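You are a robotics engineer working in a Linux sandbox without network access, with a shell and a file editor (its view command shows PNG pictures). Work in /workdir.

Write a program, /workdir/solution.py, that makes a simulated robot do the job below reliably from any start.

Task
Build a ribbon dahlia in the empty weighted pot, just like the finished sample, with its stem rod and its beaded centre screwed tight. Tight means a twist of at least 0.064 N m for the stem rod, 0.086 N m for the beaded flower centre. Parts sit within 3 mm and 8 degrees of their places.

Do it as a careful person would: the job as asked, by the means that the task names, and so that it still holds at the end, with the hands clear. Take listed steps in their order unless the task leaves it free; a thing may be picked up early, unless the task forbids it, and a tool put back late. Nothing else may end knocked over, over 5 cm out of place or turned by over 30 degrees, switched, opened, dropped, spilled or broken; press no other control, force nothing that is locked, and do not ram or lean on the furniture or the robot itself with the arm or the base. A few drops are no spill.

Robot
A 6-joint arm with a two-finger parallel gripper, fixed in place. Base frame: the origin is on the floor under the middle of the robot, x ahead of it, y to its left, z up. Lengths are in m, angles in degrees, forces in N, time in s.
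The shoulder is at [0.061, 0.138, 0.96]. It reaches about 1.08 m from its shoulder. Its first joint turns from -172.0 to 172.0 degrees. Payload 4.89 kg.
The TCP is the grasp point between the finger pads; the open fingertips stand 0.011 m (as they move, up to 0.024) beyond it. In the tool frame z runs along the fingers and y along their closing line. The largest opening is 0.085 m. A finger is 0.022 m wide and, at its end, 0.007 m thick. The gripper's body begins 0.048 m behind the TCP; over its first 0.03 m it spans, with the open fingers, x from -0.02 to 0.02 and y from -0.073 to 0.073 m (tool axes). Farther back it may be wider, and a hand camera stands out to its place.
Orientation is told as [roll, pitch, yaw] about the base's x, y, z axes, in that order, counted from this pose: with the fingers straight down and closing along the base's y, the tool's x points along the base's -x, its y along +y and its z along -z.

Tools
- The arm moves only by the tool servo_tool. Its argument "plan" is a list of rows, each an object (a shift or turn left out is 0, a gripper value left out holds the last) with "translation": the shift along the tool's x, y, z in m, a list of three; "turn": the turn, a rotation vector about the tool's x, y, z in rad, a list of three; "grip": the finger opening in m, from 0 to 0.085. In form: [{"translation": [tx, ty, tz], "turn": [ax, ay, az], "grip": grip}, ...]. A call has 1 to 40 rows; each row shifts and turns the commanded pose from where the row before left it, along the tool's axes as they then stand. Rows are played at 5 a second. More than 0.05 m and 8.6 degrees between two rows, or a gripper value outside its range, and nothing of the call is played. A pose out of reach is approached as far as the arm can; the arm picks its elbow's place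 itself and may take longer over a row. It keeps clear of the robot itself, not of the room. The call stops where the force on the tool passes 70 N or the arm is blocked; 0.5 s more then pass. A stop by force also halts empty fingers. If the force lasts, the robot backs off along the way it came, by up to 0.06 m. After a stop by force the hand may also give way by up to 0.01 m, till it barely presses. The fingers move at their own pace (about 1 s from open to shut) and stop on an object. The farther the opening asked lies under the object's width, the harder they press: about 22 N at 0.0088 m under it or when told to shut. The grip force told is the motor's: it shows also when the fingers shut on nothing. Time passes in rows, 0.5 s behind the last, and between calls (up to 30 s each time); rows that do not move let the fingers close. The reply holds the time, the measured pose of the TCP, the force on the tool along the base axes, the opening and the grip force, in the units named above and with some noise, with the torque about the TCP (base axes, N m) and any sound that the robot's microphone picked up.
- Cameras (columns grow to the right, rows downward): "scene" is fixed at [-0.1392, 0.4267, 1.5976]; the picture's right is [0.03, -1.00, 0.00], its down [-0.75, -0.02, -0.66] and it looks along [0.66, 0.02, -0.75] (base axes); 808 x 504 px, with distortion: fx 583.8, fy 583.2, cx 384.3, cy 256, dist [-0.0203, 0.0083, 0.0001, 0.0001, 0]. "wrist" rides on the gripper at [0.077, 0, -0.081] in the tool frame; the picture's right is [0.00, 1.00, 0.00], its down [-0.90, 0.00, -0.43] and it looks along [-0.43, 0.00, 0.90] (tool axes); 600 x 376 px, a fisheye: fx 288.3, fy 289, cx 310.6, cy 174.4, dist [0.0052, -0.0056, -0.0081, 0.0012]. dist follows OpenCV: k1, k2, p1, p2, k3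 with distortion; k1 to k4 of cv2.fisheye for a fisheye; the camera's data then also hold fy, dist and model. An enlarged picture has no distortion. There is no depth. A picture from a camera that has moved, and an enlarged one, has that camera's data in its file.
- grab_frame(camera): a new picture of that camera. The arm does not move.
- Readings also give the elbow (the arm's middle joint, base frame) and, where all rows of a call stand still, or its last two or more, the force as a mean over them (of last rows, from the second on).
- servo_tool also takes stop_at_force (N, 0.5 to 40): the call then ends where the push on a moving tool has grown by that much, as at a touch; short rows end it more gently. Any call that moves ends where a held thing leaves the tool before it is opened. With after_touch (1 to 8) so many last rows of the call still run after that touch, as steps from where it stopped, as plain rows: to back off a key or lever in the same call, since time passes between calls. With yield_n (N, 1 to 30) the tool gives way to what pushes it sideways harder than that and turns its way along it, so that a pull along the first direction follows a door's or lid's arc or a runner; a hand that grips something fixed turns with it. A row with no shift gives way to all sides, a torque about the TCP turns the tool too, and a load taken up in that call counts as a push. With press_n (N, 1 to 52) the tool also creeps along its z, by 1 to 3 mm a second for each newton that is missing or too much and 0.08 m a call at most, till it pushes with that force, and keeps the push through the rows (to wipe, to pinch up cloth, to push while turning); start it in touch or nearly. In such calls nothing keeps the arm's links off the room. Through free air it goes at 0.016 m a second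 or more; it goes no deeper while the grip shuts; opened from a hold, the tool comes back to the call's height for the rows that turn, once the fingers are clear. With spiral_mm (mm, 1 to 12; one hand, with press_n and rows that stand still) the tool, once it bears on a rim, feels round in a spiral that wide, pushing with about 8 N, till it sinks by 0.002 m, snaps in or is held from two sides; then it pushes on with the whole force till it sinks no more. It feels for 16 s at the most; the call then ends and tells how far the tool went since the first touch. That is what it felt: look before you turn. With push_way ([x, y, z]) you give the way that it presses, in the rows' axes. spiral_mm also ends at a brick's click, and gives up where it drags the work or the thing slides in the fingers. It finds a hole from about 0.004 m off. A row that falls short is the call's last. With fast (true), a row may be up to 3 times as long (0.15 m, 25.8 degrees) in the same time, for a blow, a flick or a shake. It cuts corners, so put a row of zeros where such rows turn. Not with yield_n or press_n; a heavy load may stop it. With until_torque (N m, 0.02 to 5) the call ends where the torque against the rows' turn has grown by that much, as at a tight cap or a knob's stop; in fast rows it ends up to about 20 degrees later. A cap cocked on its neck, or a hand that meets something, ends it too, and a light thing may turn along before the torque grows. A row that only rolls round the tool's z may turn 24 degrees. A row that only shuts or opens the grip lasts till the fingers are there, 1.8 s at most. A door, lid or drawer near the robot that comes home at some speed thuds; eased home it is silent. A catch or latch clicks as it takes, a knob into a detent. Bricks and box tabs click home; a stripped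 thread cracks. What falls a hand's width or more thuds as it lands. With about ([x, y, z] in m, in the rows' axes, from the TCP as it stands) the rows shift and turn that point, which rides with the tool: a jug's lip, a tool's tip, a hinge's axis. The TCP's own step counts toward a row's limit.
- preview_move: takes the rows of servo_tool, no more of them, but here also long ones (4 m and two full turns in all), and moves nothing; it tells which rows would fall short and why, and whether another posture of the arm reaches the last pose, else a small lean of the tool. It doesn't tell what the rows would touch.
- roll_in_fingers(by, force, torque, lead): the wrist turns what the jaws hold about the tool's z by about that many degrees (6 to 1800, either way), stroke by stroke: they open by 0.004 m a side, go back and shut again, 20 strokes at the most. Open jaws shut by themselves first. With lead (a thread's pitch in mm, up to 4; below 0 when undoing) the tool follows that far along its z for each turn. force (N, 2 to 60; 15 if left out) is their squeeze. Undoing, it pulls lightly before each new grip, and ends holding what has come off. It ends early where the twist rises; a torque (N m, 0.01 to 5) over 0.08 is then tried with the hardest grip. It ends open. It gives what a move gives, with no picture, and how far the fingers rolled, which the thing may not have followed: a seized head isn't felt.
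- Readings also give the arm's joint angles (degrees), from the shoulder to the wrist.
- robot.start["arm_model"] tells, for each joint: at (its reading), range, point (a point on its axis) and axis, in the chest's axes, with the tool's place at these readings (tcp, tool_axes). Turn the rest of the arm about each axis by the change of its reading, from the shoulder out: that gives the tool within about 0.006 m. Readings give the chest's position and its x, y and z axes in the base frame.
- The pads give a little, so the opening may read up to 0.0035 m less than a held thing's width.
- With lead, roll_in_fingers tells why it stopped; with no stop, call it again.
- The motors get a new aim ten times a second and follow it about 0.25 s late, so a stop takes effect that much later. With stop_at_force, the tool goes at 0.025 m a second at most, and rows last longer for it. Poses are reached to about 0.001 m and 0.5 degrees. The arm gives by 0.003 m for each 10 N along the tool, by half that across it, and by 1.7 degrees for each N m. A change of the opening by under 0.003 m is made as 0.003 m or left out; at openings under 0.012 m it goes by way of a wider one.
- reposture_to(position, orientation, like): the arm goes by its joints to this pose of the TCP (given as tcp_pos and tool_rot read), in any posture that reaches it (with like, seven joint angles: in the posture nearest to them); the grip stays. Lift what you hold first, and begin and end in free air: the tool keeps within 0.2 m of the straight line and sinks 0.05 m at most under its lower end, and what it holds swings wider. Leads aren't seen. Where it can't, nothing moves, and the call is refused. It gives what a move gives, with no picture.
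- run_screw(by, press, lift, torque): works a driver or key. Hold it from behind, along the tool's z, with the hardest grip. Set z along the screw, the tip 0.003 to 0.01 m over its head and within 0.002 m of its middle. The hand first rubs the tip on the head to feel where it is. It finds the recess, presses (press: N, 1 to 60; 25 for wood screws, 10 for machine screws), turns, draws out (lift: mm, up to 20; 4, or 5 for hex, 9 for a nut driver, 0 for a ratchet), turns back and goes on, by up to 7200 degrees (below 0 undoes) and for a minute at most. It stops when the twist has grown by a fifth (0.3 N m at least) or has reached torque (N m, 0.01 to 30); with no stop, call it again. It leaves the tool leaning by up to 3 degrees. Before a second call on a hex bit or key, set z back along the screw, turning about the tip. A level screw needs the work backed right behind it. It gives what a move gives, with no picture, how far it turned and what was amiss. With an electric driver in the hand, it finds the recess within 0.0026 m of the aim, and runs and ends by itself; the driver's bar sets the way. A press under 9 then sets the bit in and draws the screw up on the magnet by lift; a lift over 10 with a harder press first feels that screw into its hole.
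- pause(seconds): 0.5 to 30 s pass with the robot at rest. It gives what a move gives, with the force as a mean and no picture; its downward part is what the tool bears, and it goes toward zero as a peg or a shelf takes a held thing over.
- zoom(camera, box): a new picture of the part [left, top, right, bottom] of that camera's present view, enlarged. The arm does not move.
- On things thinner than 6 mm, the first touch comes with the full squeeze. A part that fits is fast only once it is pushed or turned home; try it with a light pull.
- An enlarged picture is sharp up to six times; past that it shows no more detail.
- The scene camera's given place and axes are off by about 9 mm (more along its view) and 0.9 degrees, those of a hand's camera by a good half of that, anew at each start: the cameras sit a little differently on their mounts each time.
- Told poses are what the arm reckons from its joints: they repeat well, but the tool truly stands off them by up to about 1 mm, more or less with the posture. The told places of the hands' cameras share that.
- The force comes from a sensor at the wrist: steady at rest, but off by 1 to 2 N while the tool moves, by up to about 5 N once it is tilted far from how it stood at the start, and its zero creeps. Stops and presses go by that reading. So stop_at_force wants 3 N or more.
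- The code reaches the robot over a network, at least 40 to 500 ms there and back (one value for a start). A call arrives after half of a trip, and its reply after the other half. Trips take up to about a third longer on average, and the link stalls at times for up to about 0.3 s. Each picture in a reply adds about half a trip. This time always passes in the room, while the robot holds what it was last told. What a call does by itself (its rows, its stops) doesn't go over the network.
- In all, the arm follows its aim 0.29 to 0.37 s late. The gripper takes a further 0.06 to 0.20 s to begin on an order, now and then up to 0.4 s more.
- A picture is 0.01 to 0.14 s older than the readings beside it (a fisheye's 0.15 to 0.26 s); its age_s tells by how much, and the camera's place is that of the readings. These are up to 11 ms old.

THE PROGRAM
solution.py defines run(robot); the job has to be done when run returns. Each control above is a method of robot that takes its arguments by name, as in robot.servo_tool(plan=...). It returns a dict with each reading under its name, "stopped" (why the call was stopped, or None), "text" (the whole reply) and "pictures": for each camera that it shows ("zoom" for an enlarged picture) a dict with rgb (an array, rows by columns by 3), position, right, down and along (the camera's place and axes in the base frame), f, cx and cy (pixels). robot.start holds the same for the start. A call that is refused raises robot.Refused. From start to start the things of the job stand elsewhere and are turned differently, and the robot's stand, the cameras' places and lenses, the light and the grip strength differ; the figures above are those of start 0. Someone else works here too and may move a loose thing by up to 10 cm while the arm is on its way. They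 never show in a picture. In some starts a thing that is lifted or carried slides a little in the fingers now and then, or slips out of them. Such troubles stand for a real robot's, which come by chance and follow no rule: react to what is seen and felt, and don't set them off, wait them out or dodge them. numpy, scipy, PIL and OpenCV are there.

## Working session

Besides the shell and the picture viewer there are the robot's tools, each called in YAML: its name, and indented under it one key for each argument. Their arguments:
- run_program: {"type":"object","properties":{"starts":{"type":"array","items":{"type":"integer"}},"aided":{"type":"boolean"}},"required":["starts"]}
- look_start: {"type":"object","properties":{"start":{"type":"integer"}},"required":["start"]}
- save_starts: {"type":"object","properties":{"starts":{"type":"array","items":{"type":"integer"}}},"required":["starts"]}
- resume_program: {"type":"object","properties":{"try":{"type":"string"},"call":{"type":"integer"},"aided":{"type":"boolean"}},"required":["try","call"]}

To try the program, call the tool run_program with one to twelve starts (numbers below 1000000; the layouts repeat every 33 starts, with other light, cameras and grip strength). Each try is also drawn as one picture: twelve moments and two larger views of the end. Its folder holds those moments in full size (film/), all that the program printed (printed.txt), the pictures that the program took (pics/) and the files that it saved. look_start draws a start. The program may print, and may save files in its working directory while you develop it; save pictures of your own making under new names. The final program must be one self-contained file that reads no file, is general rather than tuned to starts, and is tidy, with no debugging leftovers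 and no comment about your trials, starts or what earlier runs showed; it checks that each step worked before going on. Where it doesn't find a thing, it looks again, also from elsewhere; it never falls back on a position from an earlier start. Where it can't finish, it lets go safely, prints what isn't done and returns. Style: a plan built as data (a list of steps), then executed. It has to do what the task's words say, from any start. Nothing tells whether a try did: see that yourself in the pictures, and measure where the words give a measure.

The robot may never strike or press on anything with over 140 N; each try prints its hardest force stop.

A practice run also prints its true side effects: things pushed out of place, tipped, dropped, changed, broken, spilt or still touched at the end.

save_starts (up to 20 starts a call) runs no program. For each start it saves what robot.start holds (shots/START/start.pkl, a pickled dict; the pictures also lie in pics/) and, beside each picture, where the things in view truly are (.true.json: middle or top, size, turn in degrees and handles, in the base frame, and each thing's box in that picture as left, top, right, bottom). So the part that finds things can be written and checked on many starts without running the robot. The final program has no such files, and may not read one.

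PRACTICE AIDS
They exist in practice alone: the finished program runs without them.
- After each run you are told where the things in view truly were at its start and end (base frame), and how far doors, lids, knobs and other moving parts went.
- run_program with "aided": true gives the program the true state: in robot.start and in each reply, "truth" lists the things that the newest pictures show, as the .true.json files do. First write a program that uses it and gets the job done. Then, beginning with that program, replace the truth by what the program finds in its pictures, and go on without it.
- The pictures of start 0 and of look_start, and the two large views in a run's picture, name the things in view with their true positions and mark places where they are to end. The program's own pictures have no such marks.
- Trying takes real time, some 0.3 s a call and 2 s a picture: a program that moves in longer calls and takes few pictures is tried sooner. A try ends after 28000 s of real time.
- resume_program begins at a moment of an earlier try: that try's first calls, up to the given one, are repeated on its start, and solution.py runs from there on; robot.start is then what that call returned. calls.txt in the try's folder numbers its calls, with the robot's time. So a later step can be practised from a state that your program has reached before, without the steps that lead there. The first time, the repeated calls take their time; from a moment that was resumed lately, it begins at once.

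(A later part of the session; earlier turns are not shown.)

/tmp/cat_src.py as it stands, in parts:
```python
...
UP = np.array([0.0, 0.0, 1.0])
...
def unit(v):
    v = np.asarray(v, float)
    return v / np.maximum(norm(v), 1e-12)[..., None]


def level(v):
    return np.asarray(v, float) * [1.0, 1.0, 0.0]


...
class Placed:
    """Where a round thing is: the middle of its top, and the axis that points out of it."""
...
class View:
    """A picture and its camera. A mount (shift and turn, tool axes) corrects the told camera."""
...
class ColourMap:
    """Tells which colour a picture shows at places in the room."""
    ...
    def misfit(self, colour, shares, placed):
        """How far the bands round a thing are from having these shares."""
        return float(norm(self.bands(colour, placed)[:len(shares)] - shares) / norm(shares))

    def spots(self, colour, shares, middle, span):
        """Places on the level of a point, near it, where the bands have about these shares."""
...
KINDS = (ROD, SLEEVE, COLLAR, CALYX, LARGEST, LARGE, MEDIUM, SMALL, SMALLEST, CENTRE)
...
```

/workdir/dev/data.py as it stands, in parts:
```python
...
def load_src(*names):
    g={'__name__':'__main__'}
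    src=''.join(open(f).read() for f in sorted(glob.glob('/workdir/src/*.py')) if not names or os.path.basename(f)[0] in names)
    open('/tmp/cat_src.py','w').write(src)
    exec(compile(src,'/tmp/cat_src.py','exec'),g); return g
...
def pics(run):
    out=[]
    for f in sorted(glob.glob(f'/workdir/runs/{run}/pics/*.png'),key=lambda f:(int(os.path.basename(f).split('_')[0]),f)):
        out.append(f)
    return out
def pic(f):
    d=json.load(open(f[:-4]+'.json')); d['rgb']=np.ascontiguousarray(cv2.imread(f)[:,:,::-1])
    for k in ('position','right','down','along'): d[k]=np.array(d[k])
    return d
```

```bash
cd /workdir; cat runs/018_start17/log.txt | cut -c1-260
```

```text
== find the empty pot (call 1, t 0)
   mount [-10.3, -1.2, 0.9] [0.36, -0.44, 0.51] pot [649.2, 576.3, 812.3] bearing 49.75 {'sample': [0.871, 0.619], 'rod': [0.902, 0.329], 'flower': [0.649, 0.576]}
== stand the stem rod in the pot (call 33, t 46)
     9 inspect     t76 su 0.77 top [925.2, 331.1, 954.6] tilt 0.1 off [2.8, 1.4, -7.7] | stem rod d[0.8, 1.9] z[0.77, 0.954] tilt 0
   grasp stem rod turned 0 lean 15
    11 take        t82 su 0.82 top [925.4, 331.5, 954.5] tilt 0.1 off [0.2, 0.4, 0.0] | stem rod d[0.6, 1.5] z[0.77, 0.954] tilt 0
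   lifted width 0.0061 held [-4.1, 0.0, -7.1] [-0.26, 0.0, -0.97]
    12 sight_mouth t94 su 0.89 top [648.9, 576.0, 812.3] tilt 0.0 off [-0.3, -0.3, 0.0] | weighted pot d[1.1, 1.0] z[0.76, 0.812] tilt 0
    13 check_hold  t96 su 0.59 top [645.1, 577.4, 1010.1] tilt 0.3 off [-3.8, 1.0, -1.4] | stem rod d[1.9, -0.4] z[0.827, 1.011] tilt 0
    14 check_hold  t98 su 0.60 top [643.2, 579.0, 1010.7] tilt 4.1 off [-5.0, 2.2, -0.1] | stem rod d[6.8, -2.0] z[0.827, 1.012] tilt 0
    15 check_hold  t100 su 0.66 top [648.3, 576.1, 1009.3] tilt 2.1 off [-0.3, 0.4, -1.6] | stem rod d[0.7, 0.9] z[0.827, 1.012] tilt 4
    [59 t105] stopped in row 5: the force on the tool changed by as much as was aske [] [0.6591, 0.5724, 0.9877] [-3.7, 1.5, 0.0] 0.0061
    [60 t106] stopped in row 1: the force on the tool changed by as much as was aske [] [0.6593, 0.5719, 0.9877] [-3.4, 1.1, 0.0] 0.0061
depth 0.003289937647569796 sunk 0.003 pull 6.7623187251192 angle 210
    wound 210 210:54/6
== screw the stem rod down (call 72, t 126)
    16 see_on_pot  t132 su 0.57 top [648.5, 574.1, 994.4] tilt 0.1 off [-0.4, -1.8, 0.7] | stem rod d[0.5, 0.9] z[0.81, 0.994] tilt 0
    wound 490 140:21/5 140:29/4
    wound 770 140:12/5 140:10/5
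    wound 1050 140:-16/3 140:-6/3
    wound 1330 140:11/4 140:-31/3
    wound 1610 140:16/5 140:4/4
    wound 1890 140:1/5 140:-20/3
    wound 2166 120:11/3 12:11/3 12:11/4 12:10/3 12:11/2 12:11/3 12:-19/3 12:-9/3 12:-9/4 12:1/4 12:12/2 12:2/2 12:41/3 12:80/3
    18 see_on_pot  t282 su 0.54 top [648.1, 573.4, 989.3] tilt 0.1 off [-0.4, -0.8, 1.0] | stem rod d[0.9, 1.6] z[0.804, 0.988] tilt 0
== tighten the stem rod (call 174, t 282)
    wound 2172 12:273/11 -3:-56/11
== slide the stem sleeve on the rod (call 191, t 307)
    20 inspect     t315 su 0.95 top [666.0, 424.1, 800.5] tilt 0.1 off [0.3, 1.7, 0.2] | stem sleeve d[1.0, 0.9] z[0.778, 0.8] tilt 0
   grasp stem sleeve turned 0 lean 0
    22 take        t321 su 0.96 top [665.7, 424.6, 800.6] tilt 0.1 off [-0.3, 0.4, 0.1] | stem sleeve d[1.3, 0.4] z[0.778, 0.8] tilt 0
   lifted width 0.0129 held [0.4, 0.0, 10.3] [0.0, 0.0, -1.0]
    23 sight_mouth t330 su 0.62 top [648.7, 573.8, 988.3] tilt 0.0 off [0.5, 0.4, 0.0] | stem rod d[0.3, 0.2] z[0.804, 0.988] tilt 0
    24 check_hold  t331 su 0.81 top [649.4, 575.3, 1023.8] tilt 0.3 off [0.7, 0.6, -1.2] | stem sleeve d[-0.4, 0.7] z[1.002, 1.024] tilt 0
  depth 75.5 of 73.3
    25 see_on_pot  t347 su 0.66 top [648.0, 573.2, 849.6] tilt 0.1 off [-0.7, -0.6, 1.3] | stem sleeve d[0.0, 0.8] z[0.826, 0.848] tilt 0
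== slide the leaf collar on the rod (call 218, t 347)
    27 inspect     t354 su 0.85 top [758.3, 318.4, 792.4] tilt 1.6 off [-1.3, 2.9, 0.1] | leaf collar d[0.7, 0.6] z[0.778, 0.792] tilt 0
   grasp leaf collar turned -50 lean 0
    29 take        t362 su 0.85 top [758.3, 318.3, 792.9] tilt 0.3 off [0.0, -0.1, 0.5] | leaf collar d[0.7, 0.7] z[0.778, 0.792] tilt 0
   lifted width 0.0139 held [0.2, 0.0, 16.0] [0.0, 0.0, -1.0]
    30 sight_mouth t370 su 0.69 top [649.0, 573.0, 988.3] tilt 0.1 off [1.0, -0.2, 0.0] | stem rod d[0.0, 1.0] z[0.804, 0.988] tilt 0
    31 check_hold  t373 su 0.69 top [648.4, 572.3, 1014.6] tilt 2.1 off [-0.1, -1.5, -1.4] | leaf collar d[0.6, 1.7] z[1.002, 1.016] tilt 0
    32 check_hold  t376 su 0.69 top [648.1, 573.1, 1017.2] tilt 0.1 off [-0.2, -0.1, -0.1] | leaf collar d[-0.1, 1.9] z[1.002, 1.02] tilt 2
    [242 t379] stopped in row 6: the force on the tool changed by as much as was aske [] [0.6497, 0.5743, 1.0171] [-1.5, -1.3, -1.6] 0.0139
    [243 t381] stopped in row 4: the force on the tool changed by as much as was aske [] [0.6492, 0.5739, 1.0098] [-1.6, -0.8, -0.8] 0.0139
    [244 t383] stopped in row 10: the force on the tool changed by as much as was ask [] [0.6495, 0.5742, 0.9716] [-1.2, -2.0, -1.5] 0.0139
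    [245 t385] stopped in row 5: the force on the tool changed by as much as was aske [] [0.6496, 0.5745, 0.9539] [-1.5, -1.6, -2.1] 0.0139
    [246 t386] stopped in row 2: the force on the tool changed by as much as was aske [] [0.6495, 0.5739, 0.9537] [-1.3, -1.6, -2.0] 0.0139
  depth 66.1 of 71.0
    33 see_on_pot  t394 su 0.46 top [648.5, 574.1, 862.1] tilt 0.1 off [-0.5, 1.0, -0.2] | leaf collar d[0.5, 0.9] z[0.848, 0.862] tilt 0
== slide the stem sleeve on the rod (call 252, t 394)
    35 inspect     t402 su 0.95 top [701.9, 389.2, 800.2] tilt 0.1 off [-3.1, 0.5, -0.1] | stem sleeve d[0.1, 0.8] z[0.778, 0.8] tilt 0
   grasp stem sleeve turned 0 lean 0
    37 take        t409 su 0.96 top [701.6, 389.3, 800.0] tilt 0.1 off [-0.3, 0.1, -0.2] | stem sleeve d[0.4, 0.7] z[0.778, 0.8] tilt 0
   lifted width 0.0129 held [0.0, 0.0, 9.4] [-0.01, 0.0, -1.0]
    38 sight_mouth t418 su 0.60 top [648.6, 573.9, 988.3] tilt 0.1 off [0.1, -0.1, 0.0] | stem rod d[0.4, 1.1] z[0.804, 0.988] tilt 0
    39 check_hold  t420 su 0.77 top [648.4, 574.6, 1024.0] tilt 0.3 off [0.5, 0.4, -0.6] | stem sleeve d[-0.4, 0.4] z[1.003, 1.025] tilt 0
    [272 t423] stopped in row 7: the force on the tool changed by as much as was aske [] [0.6475, 0.5732, 1.0107] [0.0, -0.4, -1.0] 0.0129
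  depth 72.5 of 72.4
    40 see_on_pot  t434 su 0.47 top [648.0, 573.8, 884.7] tilt 0.3 off [-0.6, -0.2, 0.4] | stem sleeve d[0.0, 0.2] z[0.862, 0.884] tilt 0
== slide the leaf collar on the rod (call 279, t 434)
    42 inspect     t442 su 0.86 top [834.8, 310.7, 792.6] tilt 0.6 off [-2.9, 2.7, 0.3] | leaf collar d[0.2, 1.3] z[0.778, 0.792] tilt 0
   grasp leaf collar turned -50 lean 0
    44 take        t449 su 0.86 top [834.9, 310.6, 792.5] tilt 0.3 off [0.1, -0.1, 0.0] | leaf collar d[0.1, 1.4] z[0.778, 0.792] tilt 0
   lifted width 0.0139 held [-0.6, 0.0, 16.1] [0.01, 0.0, -1.0]
    45 sight_mouth t458 su 0.77 top [648.7, 573.9, 988.3] tilt 0.0 off [0.8, 0.1, 0.0] | stem rod d[0.3, 1.1] z[0.804, 0.988] tilt 0
    46 check_hold  t460 su 0.68 top [647.9, 574.2, 1017.1] tilt 1.9 off [0.0, 0.4, -1.5] | leaf collar d[0.1, 0.8] z[1.004, 1.018] tilt 0
    [300 t467] stopped in row 17: the force on the tool changed by as much as was ask [] [0.6489, 0.5739, 0.962] [-0.2, -0.6, -0.7] 0.0139
    [301 t469] stopped in row 3: the force on the tool changed by as much as was aske [] [0.6489, 0.5734, 0.9576] [0.1, -0.1, -1.2] 0.0139
  depth 71.4 of 71.1
    47 see_on_pot  t479 su 0.48 top [647.8, 573.8, 898.8] tilt 0.4 off [-0.9, -0.1, 0.5] | stem rod d[0.2, 1.2] z[0.804, 0.988] tilt 0
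== slide the calyx on the rod (call 308, t 479)
    49 inspect     t486 su 0.89 top [338.6, 645.7, 776.9] tilt 5.5 off [3.2, 1.0, -16.4] | calyx d[1.4, 1.3] z[0.756, 0.782] tilt 11
   grasp calyx turned -20 lean 0
    51 take        t492 su 0.80 top [338.6, 645.6, 776.8] tilt 6.3 off [0.0, -0.1, -0.1] | calyx d[1.4, 1.4] z[0.756, 0.782] tilt 11
   lifted width 0.0469 held [-0.6, 0.0, 12.6] [0.0, 0.0, -1.0]
    52 sight_mouth t502 su 0.47 top [647.8, 573.5, 988.3] tilt 0.1 off [0.0, -0.3, 0.0] | stem rod d[0.2, 1.5] z[0.804, 0.988] tilt 0
    53 check_hold  t505 su 0.77 top [646.6, 573.5, 1019.0] tilt 8.3 off [-0.7, -0.5, -0.2] | calyx d[1.4, 2.5] z[0.999, 1.023] tilt 8
    [327 t508] stopped in row 6: the force on the tool changed by as much as was aske [] [0.6481, 0.5752, 1.0151] [0.1, -0.9, -1.0] 0.0469
    [328 t509] stopped in row 2: the force on the tool changed by as much as was aske [] [0.6482, 0.5751, 1.015] [-0.2, -0.7, -0.7] 0.0469
  depth 0.9 of 68.6
    54 sight_mouth t513 su 0.64 top [647.9, 573.4, 988.3] tilt 0.1 off [0.1, -0.1, 0.0] | stem rod d[0.1, 1.6] z[0.804, 0.988] tilt 0
    55 check_hold  t515 su 0.76 top [647.8, 575.6, 1016.1] tilt 2.4 off [-0.1, 1.8, -2.1] | calyx d[0.2, 0.4] z[1.002, 1.018] tilt 0
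    56 check_hold  t516 su 0.78 top [648.2, 573.6, 1018.1] tilt 1.3 off [0.0, 0.3, -0.2] | calyx d[-0.2, 0.4] z[1.004, 1.021] tilt 2
    [339 t521] stopped in row 6: the force on the tool changed by as much as was aske [] [0.6479, 0.5731, 1.0161] [-0.4, -0.8, 0.4] 0.0469
    [340 t522] stopped in row 2: the force on the tool changed by as much as was aske [] [0.6479, 0.5731, 1.0161] [-0.4, -0.6, 1.4] 0.0469
  depth 2.1 of 68.7
    57 sight_mouth t527 su 0.64 top [648.4, 573.3, 988.3] tilt 0.1 off [0.5, -0.2, 0.0] | stem rod d[-0.4, 1.7] z[0.804, 0.988] tilt 0
    58 check_hold  t529 su 0.75 top [646.8, 571.7, 1020.8] tilt 3.1 off [-2.0, -1.5, 1.6] | calyx d[0.2, 1.3] z[1.004, 1.023] tilt 3
    59 check_hold  t530 su 0.73 top [648.7, 573.1, 1018.7] tilt 0.7 off [0.2, -0.1, 0.5] | calyx d[0.3, 0.9] z[1.003, 1.019] tilt 1
    [350 t534] stopped in row 7: the force on the tool changed by as much as was aske [] [0.65, 0.5753, 1.0075] [-1.9, -0.7, -1.2] 0.0469
  depth 68.8 of 70.6
    60 see_on_pot  t545 su 0.54 top [648.0, 573.8, 913.2] tilt 0.2 off [-0.5, 0.6, 0.0] | calyx d[0.0, 1.2] z[0.898, 0.913] tilt 0
== slide the largest petal ring on the rod (call 357, t 545)
    62 inspect     t554 su 0.94 top [332.6, 897.8, 786.9] tilt 20.3 off [0.2, 5.6, -4.4] | largest peta d[1.4, -1.8] z[0.75, 0.811] tilt 21
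   grasp largest petal ring turned 50 lean 25
    64 take        t559 su 0.94 top [332.6, 897.7, 786.9] tilt 20.3 off [0.0, -0.1, 0.0] | largest peta d[1.4, -1.7] z[0.75, 0.811] tilt 21
   lifted width 0.016 held [0.0, 0.0, 19.9] [-0.42, 0.0, -0.91]
    65 sight_mouth t570 su 0.54 top [647.6, 574.0, 988.3] tilt 0.0 off [-0.4, 0.2, 0.0] | calyx d[0.4, 1.0] z[0.898, 0.913] tilt 0
    66 check_hold  t572 su 0.61 top [647.6, 575.7, 1017.9] tilt 0.7 off [-0.6, -0.5, 0.0] | largest peta d[0.4, 0.3] z[1.004, 1.019] tilt 0
    [377 t576] stopped in row 5: the force on the tool changed by as much as was aske [] [0.6417, 0.5692, 1.0188] [0.8, -0.1, -0.1] 0.016
    [378 t576] stopped in row 3: the force on the tool changed by as much as was aske [] [0.6419, 0.5693, 1.0178] [1.2, -0.2, -1.4] 0.016
  depth 1.6 of 66.0
    67 sight_mouth t580 su 0.79 top [648.4, 574.3, 988.3] tilt 0.1 off [0.9, 0.3, 0.0] | calyx d[-0.4, 0.7] z[0.898, 0.913] tilt 0
    68 check_hold  t582 su 0.62 top [647.7, 574.7, 1016.1] tilt 0.1 off [0.0, 0.3, -0.4] | largest peta d[0.3, 0.3] z[1.002, 1.018] tilt 1
    [386 t587] stopped in row 15: the force on the tool changed by as much as was ask [] [0.6415, 0.5692, 0.974] [1.0, -0.2, -2.1] 0.016
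  depth 65.0 of 66.0
    69 see_on_pot  t598 su 0.71 top [648.3, 573.8, 925.4] tilt 0.0 off [-0.1, -0.5, -0.9] | largest peta d[-0.3, 1.2] z[0.913, 0.926] tilt 0
== slide the large petal ring on the rod (call 393, t 598)
    71 inspect     t605 su 0.95 top [433.9, 780.4, 791.2] tilt 0.1 off [2.9, -0.3, -0.1] | large petal  d[0.1, 0.6] z[0.778, 0.796] tilt 0
   grasp large petal ring turned 0 lean 0
    73 take        t611 su 0.94 top [433.9, 780.3, 791.2] tilt 0.1 off [0.0, -0.1, 0.0] | large petal  d[0.1, 0.7] z[0.778, 0.796] tilt 0
   lifted width 0.016 held [0.4, 0.0, 16.4] [0.0, 0.0, -1.0]
    74 sight_mouth t620 su 0.62 top [647.2, 573.8, 988.3] tilt 0.1 off [-1.1, 0.0, 0.0] | largest peta d[0.8, 1.2] z[0.913, 0.926] tilt 0
    75 check_hold  t622 su 0.66 top [647.0, 574.3, 1017.9] tilt 3.2 off [0.0, -0.2, 0.1] | large petal  d[0.0, 0.7] z[1.005, 1.024] tilt 0
    [413 t626] stopped in row 6: the force on the tool changed by as much as was aske [] [0.6466, 0.5737, 1.016] [-0.2, -0.9, 0.0] 0.016
    [414 t627] stopped in row 2: the force on the tool changed by as much as was aske [] [0.6468, 0.5735, 1.0156] [0.2, -0.9, -1.0] 0.016
  depth 2.0 of 53.0
    76 sight_mouth t630 su 0.66 top [647.5, 573.7, 988.3] tilt 0.1 off [0.3, -0.1, 0.0] | largest peta d[0.5, 1.3] z[0.913, 0.926] tilt 0
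    77 check_hold  t632 su 0.62 top [647.1, 574.7, 1017.1] tilt 3.6 off [0.0, 0.2, 0.3] | large petal  d[0.9, 1.3] z[1.0, 1.026] tilt 3
  depth 53.6 of 53.0
    78 see_on_pot  t646 su 0.71 top [648.3, 573.6, 939.1] tilt 0.1 off [0.8, -0.1, -0.2] | large petal  d[0.7, 1.4] z[0.926, 0.944] tilt 0
== slide the medium petal ring on the rod (call 428, t 646)
    80 inspect     t657 su 0.88 top [750.4, 474.6, 791.6] tilt 1.0 off [-0.9, 1.0, 0.3] | medium petal d[1.6, 0.4] z[0.778, 0.8] tilt 0
   grasp medium petal ring turned 0 lean 0
    82 take        t668 su 0.90 top [750.6, 474.5, 791.2] tilt 0.1 off [0.3, -0.1, -0.4] | medium petal d[1.4, 0.5] z[0.778, 0.8] tilt 0
   lifted width 0.0156 held [-0.1, 0.0, 18.7] [0.0, 0.0, -1.0]
    83 sight_mouth t676 su 0.75 top [648.6, 573.9, 988.3] tilt 0.0 off [0.3, 0.3, 0.0] | large petal  d[0.4, 1.1] z[0.926, 0.944] tilt 0
    84 check_hold  t678 su 0.62 top [648.8, 575.4, 1015.8] tilt 3.1 off [1.0, 1.0, -0.9] | medium petal d[1.2, -0.4] z[1.003, 1.026] tilt 1
  depth 39.8 of 40.0
    85 see_on_pot  t691 su 0.64 top [647.8, 573.6, 952.3] tilt 0.1 off [-0.8, -0.3, 0.0] | medium petal d[1.2, 0.4] z[0.939, 0.961] tilt 0
== slide the small petal ring on the rod (call 454, t 691)
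    87 inspect     t698 su 0.91 top [843.2, 397.7, 791.5] tilt 0.1 off [-1.0, 0.6, 0.2] | small petal  d[0.8, 1.3] z[0.778, 0.802] tilt 0
   grasp small petal ring turned 0 lean 0
    89 take        t703 su 0.90 top [843.2, 397.8, 791.1] tilt 0.1 off [0.0, 0.1, -0.4] | small petal  d[0.8, 1.2] z[0.778, 0.802] tilt 0
   lifted width 0.0697 held [0.0, 0.0, 11.0] [0.0, 0.0, -1.0]
    90 sight_mouth t713 su 0.73 top [648.7, 573.4, 988.3] tilt 0.0 off [0.8, -0.2, 0.0] | medium petal d[0.3, 0.6] z[0.939, 0.961] tilt 0
    91 check_hold  t715 su 0.85 top [649.9, 575.7, 1015.7] tilt 1.3 off [1.6, 1.9, -0.2] | small petal  d[0.1, 1.3] z[1.002, 1.028] tilt 1
    92 check_hold  t718 su 0.85 top [649.3, 573.3, 1016.8] tilt 0.3 off [0.1, -0.1, 0.2] | small petal  d[0.7, 0.7] z[1.003, 1.028] tilt 0
    [478 t722] stopped in row 7: the force on the tool changed by as much as was aske [] [0.6466, 0.5723, 1.0036] [-1.0, -0.1, -0.9] 0.0697
  depth 26.6 of 27.0
    93 see_on_pot  t731 su 0.63 top [648.2, 573.5, 965.5] tilt 0.1 off [-0.5, 0.1, 0.3] | small petal  d[-0.2, 0.5] z[0.952, 0.976] tilt 0
== slide the smallest petal ring on the rod (call 485, t 731)
    95 inspect     t738 su 0.80 top [280.7, 724.9, 780.3] tilt 55.1 off [1.8, -2.8, -11.0] | smallest pet d[0.3, 2.1] z[0.742, 0.813] tilt 56
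   grasp smallest petal ring turned -20 lean -25
    97 take        t745 su 0.97 top [280.7, 725.2, 779.7] tilt 55.2 off [0.0, 0.3, -0.7] | smallest pet d[0.3, 1.8] z[0.742, 0.813] tilt 56
   lifted width 0.0524 held [-2.1, 0.0, 16.8] [0.42, 0.0, -0.91]
    98 sight_mouth t757 su 0.62 top [648.0, 573.1, 988.3] tilt 0.0 off [-0.2, -0.4, 0.0] | small petal  d[0.0, 0.9] z[0.952, 0.976] tilt 0
    99 check_hold  t759 su 0.87 top [646.1, 571.0, 1014.6] tilt 1.1 off [-1.8, -1.1, -1.0] | smallest pet d[-0.1, 2.0] z[1.001, 1.024] tilt 1
   100 check_hold  t763 su 0.86 top [648.9, 572.6, 1016.5] tilt 0.3 off [0.2, -0.2, 0.1] | smallest pet d[0.1, 2.4] z[1.003, 1.026] tilt 1
  depth 13.2 of 14.0
   101 see_on_pot  t774 su 0.73 top [648.1, 573.6, 978.9] tilt 0.1 off [0.1, 0.5, 0.6] | smallest pet d[-0.1, 2.4] z[0.965, 0.988] tilt 0
== set the beaded centre on the rod (call 515, t 774)
   103 inspect     t782 su 0.74 top [838.0, 241.9, 808.1] tilt 2.7 off [-3.2, 2.4, 1.8] | beaded flowe d[0.0, 1.1] z[0.778, 0.806] tilt 0
   grasp beaded centre turned 0 lean 0
   105 take        t788 su 0.75 top [837.5, 242.0, 808.1] tilt 1.8 off [-0.5, 0.1, 0.0] | beaded flowe d[0.5, 1.0] z[0.778, 0.806] tilt 0
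   lifted width 0.0245 held [-0.1, 0.0, 5.1] [0.0, 0.0, -1.0]
   106 sight_mouth t800 su 0.81 top [648.1, 573.5, 988.3] tilt 0.0 off [0.0, -0.1, 0.0] | smallest pet d[-0.1, 2.5] z[0.965, 0.988] tilt 0
   107 check_hold  t802 su 0.59 top [647.9, 573.5, 1031.0] tilt 1.0 off [-0.8, -0.1, 0.1] | beaded flowe d[-0.9, 0.5] z[1.001, 1.029] tilt 0
    [537 t807] stopped in row 5: the force on the tool changed by as much as was aske [] [0.65, 0.5738, 1.0201] [0.3, 0.0, -3.7] 0.0245
    [538 t808] stopped in row 2: the force on the tool changed by as much as was aske [] [0.6493, 0.5735, 1.0202] [0.6, 0.3, 0.2] 0.0245
depth 0.001045036124348031 sunk 0.003 pull 9.299797003624876 angle 280
    wound 280 280:17/3
== screw the beaded centre down (call 550, t 831)
   108 see_on_pot  t836 su 0.59 top [644.7, 574.4, 1012.2] tilt 0.2 off [-3.4, 0.8, -0.3] | beaded flowe d[0.3, 0.6] z[0.984, 1.012] tilt 0
    wound 560 140:15/5 140:33/4
    wound 840 140:10/5 140:10/4
    wound 1120 140:25/5 140:-15/4
    wound 1400 140:40/5 140:50/4
    wound 1680 140:10/5 140:-21/3
    wound 1960 140:10/5 140:19/6
    wound 2190 50:0/6 12:10/6 12:0/6 12:30/6 12:-0/6 12:30/6 12:-0/6 12:30/6 12:-10/6 12:-10/6 12:10/6 12:10/6 12:30/6 12:20/6 12:50/6 12:140/6
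   110 see_on_pot  t1022 su 0.57 top [643.6, 573.2, 1007.5] tilt 0.1 off [-1.1, -1.1, 0.2] | beaded flowe d[0.4, 0.8] z[0.979, 1.007] tilt 0
== tighten the beaded centre (call 665, t 1022)
    wound 2224 12:160/10 4:119/11 4:169/10 4:210/10 4:250/10 4:261/9 4:291/10 4:301/10 4:341/10 4:361/9 4:351/8 4:212/7 4:292/8 4:421/7 -3:-159/7
== look the flower over and clear the hand (call 731, t 1091)
   112 see_on_pot  t1096 su 0.59 top [642.8, 573.4, 1006.8] tilt 0.2 off [-0.8, 0.2, -0.5] | beaded flowe d[0.2, 1.6] z[0.979, 1.007] tilt 0
The dahlia is built.
```

View /workdir/runs/018_start17/film.png

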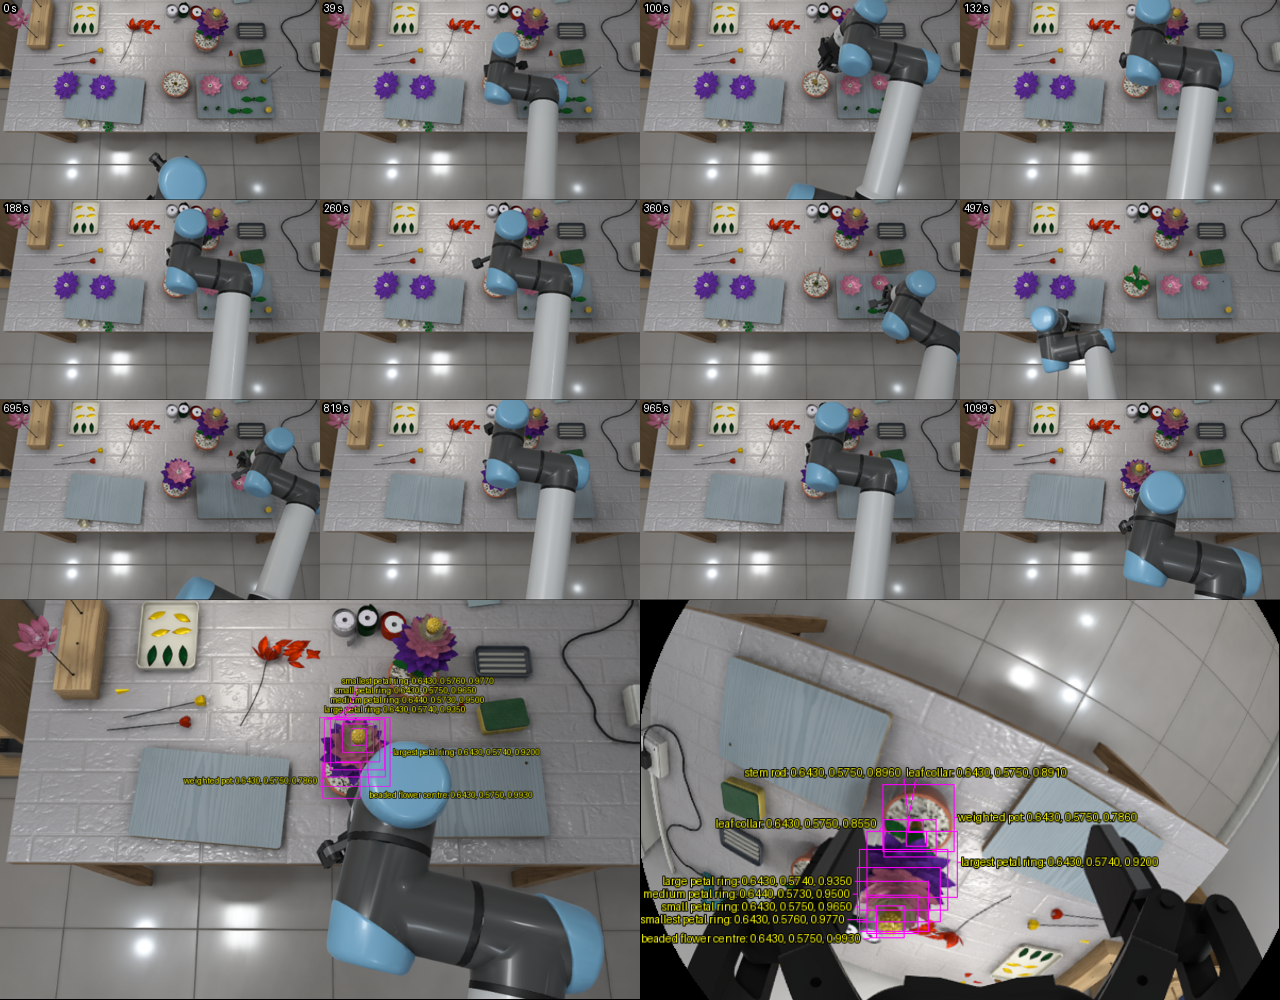

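```bash
cd /workdir && cat runs/018_start2/log.txt | cut -c1-240 | head -70; grep "^t " runs/011_start2/printed.txt | cut -c1-150; grep -A3 "^rel" runs/011_start2/printed.txt | cut -c1-150
```

```text
== find the empty pot (call 1, t 0)
   mount [8.1, 2.1, -6.3] [-0.09, 0.14, -0.06] pot [592.9, 507.6, 811.9] bearing 44.25 {'sample': [0.802, 0.593], 'rod': [0.854, 0.259], 'flower': [0.593, 0.508]}
== stand the stem rod in the pot (call 33, t 60)
     9 inspect     t92 su 0.77 top [850.9, 258.5, 954.0] tilt 0.1 off [2.1, 1.5, -7.9] | stem rod d[-0.9, -0.5] z[0.77, 0.954] tilt 0
   grasp stem rod turned 0 lean 0
    11 take        t98 su 0.81 top [850.8, 258.8, 953.7] tilt 0.1 off [-0.1, 0.3, -0.3] | stem rod d[-0.8, -0.8] z[0.77, 0.954] tilt 0
   lifted width 0.006 held [-0.4, 0.0, -9.6] [0.0, 0.0, -1.0]
    12 sight_mouth t112 su 0.90 top [592.9, 508.0, 811.9] tilt 0.0 off [0.0, 0.3, 0.0] | weighted pot d[-0.9, -1.0] z[0.76, 0.812] tilt 0
    13 check_hold  t115 su 0.57 top [590.2, 508.4, 1009.7] tilt 2.3 off [-2.3, 0.9, -0.6] | stem rod d[3.8, -1.4] z[0.826, 1.011] tilt 0
    14 check_hold  t121 su 0.55 top [592.5, 509.0, 1010.6] tilt 0.8 off [-0.6, 0.4, -0.3] | stem rod d[0.5, -1.0] z[0.827, 1.012] tilt 2
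    15 check_hold  t123 su 0.53 top [588.9, 508.7, 1010.1] tilt 2.9 off [-4.0, 0.5, -0.7] | stem rod d[5.1, -1.7] z[0.828, 1.013] tilt 2
    [58 t127] stopped in row 5: the force on the tool changed by as much as was aske [] [0.5998, 0.5068, 0.9859] [0.1, -0.1, 0.5] 0.006
    [59 t129] stopped in row 2: the force on the tool changed by as much as was aske [] [0.5991, 0.5062, 0.9857] [-0.2, 0.1, 0.6] 0.006
depth 0.0018457782535438172 sunk 0.002 pull 1.1479751586425162 angle 280
    16 sight_mouth t155 su 0.92 top [592.4, 507.7, 811.9] tilt 0.0 off [-0.4, -0.3, 0.0] | weighted pot d[-0.4, -0.7] z[0.76, 0.812] tilt 0
    17 check_hold  t158 su 0.55 top [592.7, 509.1, 1011.7] tilt 0.6 off [0.5, 0.1, 0.2] | stem rod d[1.3, -1.1] z[0.829, 1.014] tilt 3
    [76 t166] stopped in row 5: the force on the tool changed by as much as was aske [] [0.5974, 0.5068, 0.9846] [-1.3, -0.1, 0.4] 0.006
    [77 t167] stopped in row 1: the force on the tool changed by as much as was aske [] [0.5975, 0.5071, 0.9846] [-1.4, 0.0, 0.2] 0.006
depth 0.0027554109087279954 sunk 0.003 pull 7.894918606104917 angle 280
    wound 280 280:6/3 280:21/3
== screw the stem rod down (call 89, t 195)
    18 see_on_pot  t201 su 0.57 top [595.6, 509.4, 993.6] tilt 0.1 off [3.2, 1.7, 0.4] | stem rod d[-0.6, -0.4] z[0.809, 0.993] tilt 0
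    wound 560 140:15/4 140:-6/3
    wound 840 140:5/4 140:14/3
    wound 1120 140:10/7 140:10/3
    wound 1400 140:9/3 140:20/3
    wound 1680 140:26/6 140:5/6
    wound 1960 140:15/6 140:15/3
    wound 2240 50:20/6 12:20/6 12:20/6 12:20/6 12:20/6 12:20/6 12:21/6 12:20/6 12:20/6 12:20/6 12:10/6 12:30/6 12:48/3 12:49/3 12:49/3 12:49/3 12:49/4 12:49/4 12:39/4 12:49/4 2:59/4
    wound 2276 12:60/4 12:60/3 12:60/3
    20 see_on_pot  t453 su 0.53 top [596.2, 510.1, 988.3] tilt 0.1 off [0.6, 0.8, 0.4] | stem rod d[-0.2, -1.1] z[0.804, 0.988] tilt 0
== tighten the stem rod (call 235, t 453)
    wound 2176 12:178/11 4:203/11 -3:-47/9
== slide the stem sleeve on the rod (call 257, t 491)
    22 inspect     t501 su 0.95 top [594.5, 359.4, 799.9] tilt 0.1 off [0.2, 0.1, 0.0] | stem sleeve d[-0.5, -0.4] z[0.778, 0.8] tilt 0
   grasp stem sleeve turned 0 lean 0
    24 take        t510 su 0.96 top [594.3, 359.2, 800.5] tilt 0.2 off [-0.2, -0.1, 0.5] | stem sleeve d[-0.3, -0.2] z[0.778, 0.8] tilt 0
   lifted width 0.0128 held [-0.3, 0.0, 10.3] [0.0, 0.0, -1.0]
    25 sight_mouth t520 su 0.67 top [596.8, 510.5, 987.9] tilt 0.1 off [0.7, 0.3, 0.0] | stem rod d[-0.8, -1.5] z[0.804, 0.988] tilt 0
    26 check_hold  t523 su 0.81 top [596.2, 511.0, 1024.5] tilt 0.3 off [-0.1, -0.1, 0.0] | stem sleeve d[-0.2, -1.0] z[1.003, 1.025] tilt 0
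    [278 t529] stopped in row 6: the force on the tool changed by as much as was aske [] [0.5974, 0.5108, 1.0191] [-0.6, -0.3, 0.8] 0.0128
    [279 t530] stopped in row 2: the force on the tool changed by as much as was aske [] [0.5973, 0.5108, 1.0191] [-0.6, -0.3, 0.5] 0.0128
  depth 1.1 of 73.3
    27 sight_mouth t533 su 0.63 top [596.4, 510.4, 987.9] tilt 0.1 off [-0.4, -0.1, 0.0] | stem rod d[-0.4, -1.4] z[0.804, 0.988] tilt 0
    28 check_hold  t536 su 0.81 top [596.4, 510.5, 1024.7] tilt 0.2 off [-0.1, 0.2, -0.4] | stem sleeve d[-0.4, -0.5] z[1.003, 1.025] tilt 0
  depth 73.2 of 73.3
    [287 t544]  ['heard: thud'] [0.5962, 0.5101, 0.9472] [-0.2, 0.1, 0.3] 0.022
    29 see_on_pot  t553 su 0.65 top [596.7, 510.1, 847.6] tilt 0.0 off [0.2, -0.3, -0.3] | stem sleeve d[-0.7, -1.1] z[0.826, 0.848] tilt 0
== slide the leaf collar on the rod (call 292, t 553)
    31 inspect     t563 su 0.88 top [683.6, 250.7, 792.1] tilt 1.5 off [-2.4, 3.5, 0.2] | leaf collar d[-0.6, -0.7] z[0.778, 0.792] tilt 0
   grasp leaf collar turned -50 lean 0
    33 take        t574 su 0.86 top [683.3, 251.3, 792.6] tilt 0.5 off [-0.3, 0.6, 0.5] | leaf collar d[-0.3, -1.3] z[0.778, 0.792] tilt 0
   lifted width 0.014 held [0.1, 0.0, 16.5] [0.0, 0.0, -1.0]
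    34 sight_mouth t584 su 0.63 top [597.1, 510.3, 987.9] tilt 0.2 off [0.5, 0.2, 0.0] | stem rod d[-1.1, -1.3] z[0.804, 0.988] tilt 0
    35 check_hold  t588 su 0.75 top [600.5, 510.2, 1015.4] tilt 1.4 off [2.6, -0.9, -2.9] | leaf collar d[-2.5, 0.8] z[1.004, 1.018] tilt 1
    36 check_hold  t593 su 0.73 top [596.4, 511.0, 1017.9] tilt 4.0 off [-1.1, 1.4, 1.2] | leaf collar d[-1.4, 0.0] z[1.004, 1.021] tilt 2
    [318 t599] stopped in row 6: the force on the tool changed by as much as was aske [] [0.597, 0.5091, 1.0178] [-0.4, -0.4, -0.1] 0.014
    [319 t600] stopped in row 2: the force on the tool changed by as much as was aske [] [0.5969, 0.5091, 1.0177] [-0.4, -0.5, 0.0] 0.014
  depth 2.3 of 71.5
    37 sight_mouth t604 su 0.68 top [597.1, 510.4, 987.9] tilt 0.2 off [-0.1, 0.1, 0.0] | stem rod d[-1.1, -1.4] z[0.804, 0.988] tilt 0
    38 check_hold  t607 su 0.74 top [597.2, 510.8, 1016.6] tilt 0.3 off [0.1, -0.3, 0.1] | leaf collar d[-2.2, 0.2] z[1.002, 1.021] tilt 3
    [326 t611] stopped in row 6: the force on the tool changed by as much as was aske [] [0.5965, 0.5099, 1.0181] [0.3, -0.6, 0.1] 0.014
    [327 t613] stopped in row 2: the force on the tool changed by as much as was aske [] [0.5962, 0.5101, 1.0181] [0.4, -1.0, -0.1] 0.014
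  depth 1.8 of 73.0
    39 sight_mouth t616 su 0.67 top [596.8, 510.2, 987.9] tilt 0.2 off [-0.3, -0.1, 0.0] | stem rod d[-0.8, -1.2] z[0.804, 0.988] tilt 0
    40 check_hold  t619 su 0.74 top [596.3, 510.5, 1016.4] tilt 0.6 off [0.0, 0.1, -0.1] | leaf collar d[-2.3, -0.5] z[1.002, 1.02] tilt 3
    [334 t624] stopped in row 6: the force on the tool changed by as much as was aske [] [0.5958, 0.5099, 1.0186] [-0.5, -0.1, 0.7] 0.014
    [335 t625] stopped in row 2: the force on the tool changed by as much as was aske [] [0.5958, 0.5099, 1.0186] [-0.4, 0.0, 0.4] 0.014
  depth 1.4 of 72.9
    41 sight_mouth t629 su 0.67 top [597.1, 510.4, 987.9] tilt 0.2 off [0.2, 0.2, 0.0] | stem rod d[-1.1, -1.4] z[0.804, 0.988] tilt 0
t 0.159 154.4 [0.5856, 0.4968, 0.8387] [0.2, -35.4, 57.5] F [-1.6, -1.6, 9.1] T [0.06, -0.07, 0.14] g 0.0188 24.4 None []
t 0.196 155.7 [0.5854, 0.4969, 0.8387] [0.2, -35.4, 56.6] F [-1.1, -2.5, 8.7] T [0.08, -0.08, 0.18] g 0.0188 25.0 None []
t 0.141 158.4 [0.585, 0.497, 0.8386] [0.1, -35.6, 55.5] F [-0.6, -1.7, 9.4] T [0.01, -0.01, 0.14] g 0.0188 24.8 None []
t 0.183 159.7 [0.5848, 0.4971, 0.8386] [0.2, -35.6, 54.6] F [-0.8, -1.1, 9.4] T [0.03, -0.08, 0.15] g 0.0188 25.0 None []
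t 0.216 160.9 [0.5847, 0.4972, 0.8386] [0.2, -35.6, 53.4] F [-1.2, -1.7, 9.5] T [0.05, -0.12, 0.17] g 0.0188 24.9 None []
t 0.188 163.6 [0.5845, 0.4973, 0.8386] [0.2, -35.6, 52.6] F [-1.6, -1.1, 9.2] T [0.04, -0.1, 0.15] g 0.0188 24.7 None []
t 0.206 164.9 [0.5847, 0.4977, 0.8386] [0.3, -35.5, 51.5] F [-1.4, -1.0, 8.9] T [0.03, -0.09, 0.17] g 0.0188 24.7 None []
t 0.211 166.2 [0.5845, 0.4978, 0.8386] [0.3, -35.5, 50.7] F [-1.2, -1.2, 9.2] T [0.04, -0.09, 0.18] g 0.0188 24.8 None []
t 0.193 169.1 [0.5838, 0.4981, 0.8386] [0.4, -35.5, 47.5] F [-0.1, -2.0, 9.6] T [0.08, -0.08, 0.19] g 0.0188 25.2 None []
t 0.194 170.4 [0.5834, 0.4985, 0.8386] [0.5, -35.4, 44.5] F [-1.4, -0.7, 9.5] T [0.06, -0.01, 0.22] g 0.0188 24.6 None []
t 0.158 171.6 [0.5828, 0.499, 0.8384] [0.2, -35.4, 41.5] F [2.3, 0.8, 9.3] T [0.1, 0.06, 0.24] g 0.0188 25.3 None []
t 0.195 174.3 [0.5825, 0.4994, 0.8384] [0.3, -35.3, 38.6] F [-0.9, -0.7, 9.4] T [0.09, 0.01, 0.25] g 0.0188 24.7 None []
t 0.188 175.5 [0.5823, 0.5001, 0.8382] [0.2, -35.6, 35.4] F [2.9, 0.4, 7.2] T [0.08, 0.01, 0.24] g 0.0188 25.1 None []
t 0.317 176.8 [0.5821, 0.5005, 0.838] [0.2, -35.4, 32.6] F [0.1, -1.2, 7.7] T [0.08, 0.01, 0.37] g 0.0188 24.7 None []
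rel 179.5 [0.5821, 0.5005, 0.8381] [0.2, -35.3, 32.5] F [3.2, 0.7, 1.5] T [0.09, -0.01, 0.29] g 0.0188 24.8 None []
open 0.196 181.2 [0.5816, 0.5001, 0.8384] [0.2, -34.7, 32.4] F [-0.1, -0.7, 1.4] T [-0.02, 0.09, 0.09] g 0.04 0.0 None ['mean force: [0.46, -0.47, 0.9
0.055849962953495425
   truth [{'name': 'stem rod', 'centre': [0.592, 0.507, 0.896], 'size': [0.019, 0.019, 0.184], 'yaw': 118.0, 'tilt': 0, 'foot_top_z': [0.804, 0.988]}]
```

View /workdir/runs/018_start17/fits0.jpg

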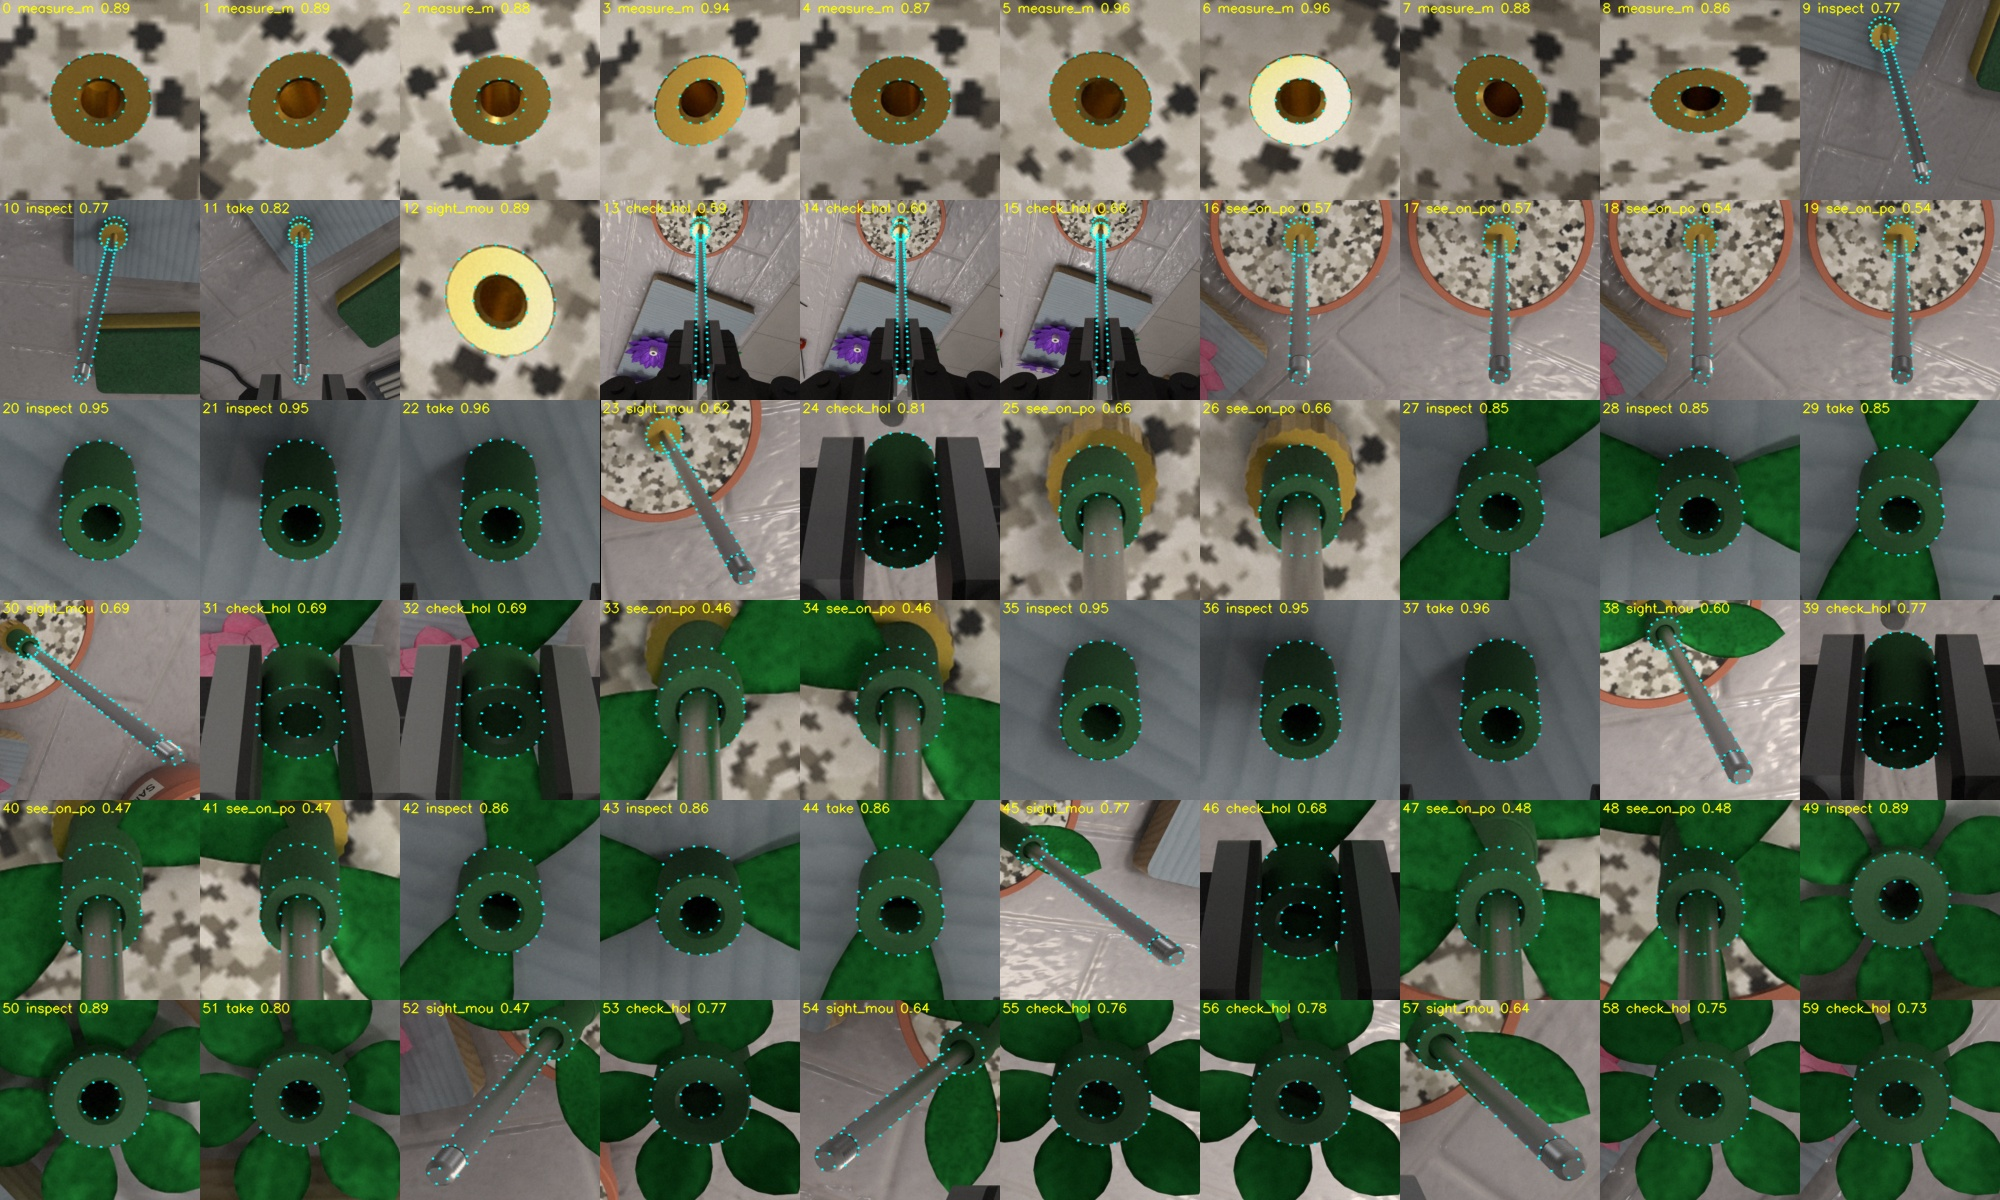

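```bash
cd /workdir && tail -n +71 runs/018_start2/log.txt | cut -c1-200 | head -14; sed -n '270,282p' runs/018_start2/calls.txt; cat > dev/t_lead.py <<'E'
from data import *
globals().update(load_src())
run=sys.argv[1]; fs=pics(run)[3:11]; k=globals()[sys.argv[2]]
for f in fs:
    v=View(pic(f)); cm=ColourMap(v); mid=level(v.eye)+0.25*unit(level(v.axes[:,2]))+0.789*UP
    print(f[-14:],[(round(m,2),np.round(p[:2],3).tolist(),[round(cm.misfit(o.colour,o.shares,Placed(p,UP)),2) for o in KINDS if o.colour==k.colour]) for m,p in sorted(cm.spots(k.colour,k.shares,mid,0.42),key=lambda x:x[0])][:4])
E
cd dev; python t_lead.py 018_start2 SLEEVE
```

```text
    42 check_hold  t632 su 0.74 top [596.9, 511.0, 1017.5] tilt 0.4 off [-0.2, 0.3, 0.0] | leaf collar d[-1.9, 0.0] z[1.003, 1.022] tilt 3
  depth 73.7 of 73.0
    43 see_on_pot  t650 su 0.47 top [596.7, 509.8, 862.3] tilt 0.1 off [-0.4, -0.6, 0.4] | leaf collar d[-0.7, -0.8] z[0.848, 0.862] tilt 0
== slide the stem sleeve on the rod (call 349, t 650)
Traceback (most recent call last):
  File "solution.py", line 1623, in run
    try: _run(_Robot(robot))
         ~~~~^^^^^^^^^^^^^^^
  File "solution.py", line 1552, in run
    step.action(builder, *step.details)
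    ~~~~~~~~~~~^^^^^^^^^^^^^^^^^^^^^^^^
  File "solution.py", line 1612, in f
    print('== %s (call %d, t %.0f)'%(step.name,_T['n'],_T['time'])); step.action(b,*d)
                                                                     ~~~~~~~~~~~^^^^^^
270 515.6 s servo_tool
271 517.7 s servo_tool
272 520.4 s servo_tool
273 520.9 s zoom
274 523.1 s servo_tool
275 523.6 s zoom
276 525.2 s servo_tool
277 526.5 s servo_tool
278 528.6 s servo_tool
279 530.0 s servo_tool
280 531.3 s servo_tool
281 533.2 s servo_tool
282 533.6 s zoom
/003_wrist.png [(0.19, [0.854, 0.608], [0.33, 0.24, 0.51]), (0.2, [0.608, 0.356], [0.19, 0.57, 0.76]), (0.24, [0.643, 0.32], [0.22, 0.58, 0.77]), (0.34, [0.739, 0.269], [0.34, 0.23, 0.5])]
s/004_zoom.png [(0.07, [0.608, 0.356], [0.09, 0.52, 0.71]), (0.12, [0.64, 0.321], [0.1, 0.52, 0.72]), (0.33, [0.664, 0.279], [0.32, 0.26, 0.52]), (0.33, [0.725, 0.218], [0.33, 0.26, 0.53])]
/007_wrist.png [(0.2, [0.833, 0.673], [0.21, 0.34, 0.57]), (0.3, [0.639, 0.322], [0.27, 0.61, 0.79]), (0.31, [0.603, 0.363], [0.3, 0.63, 0.8]), (0.31, [0.869, 0.588], [0.31, 0.26, 0.51])]
s/008_zoom.png [(0.17, [0.64, 0.328], [0.16, 0.55, 0.75]), (0.21, [0.605, 0.363], [0.3, 0.59, 0.77]), (0.26, [0.833, 0.678], [0.26, 0.31, 0.55]), (0.33, [0.722, 0.223], [0.32, 0.26, 0.53])]
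/010_wrist.png [(0.07, [0.475, 0.991], [0.08, 0.43, 0.66]), (0.09, [0.52, 0.938], [0.09, 0.46, 0.69]), (0.12, [0.495, 0.959], [0.12, 0.39, 0.64]), (0.14, [0.603, 0.367], [0.13, 0.54, 0.74])]
s/011_zoom.png [(0.05, [0.601, 0.367], [0.05, 0.5, 0.7]), (0.18, [0.516, 0.934], [0.18, 0.35, 0.6]), (0.2, [0.528, 0.949], [0.19, 0.33, 0.59]), (0.21, [0.465, 0.985], [0.21, 0.32, 0.58])]
/014_wrist.png [(0.07, [0.462, 0.997], [0.07, 0.44, 0.66]), (0.07, [0.513, 0.949], [0.08, 0.44, 0.66]), (0.11, [0.485, 0.968], [0.11, 0.41, 0.65]), (0.13, [0.6, 0.368], [0.07, 0.48, 0.68])]
s/015_zoom.png [(0.18, [0.506, 0.943], [0.19, 0.33, 0.58]), (0.19, [0.516, 0.956], [0.19, 0.33, 0.59]), (0.19, [0.453, 0.992], [0.19, 0.34, 0.59]), (0.21, [0.47, 1.004], [0.21, 0.31, 0.58])]
```

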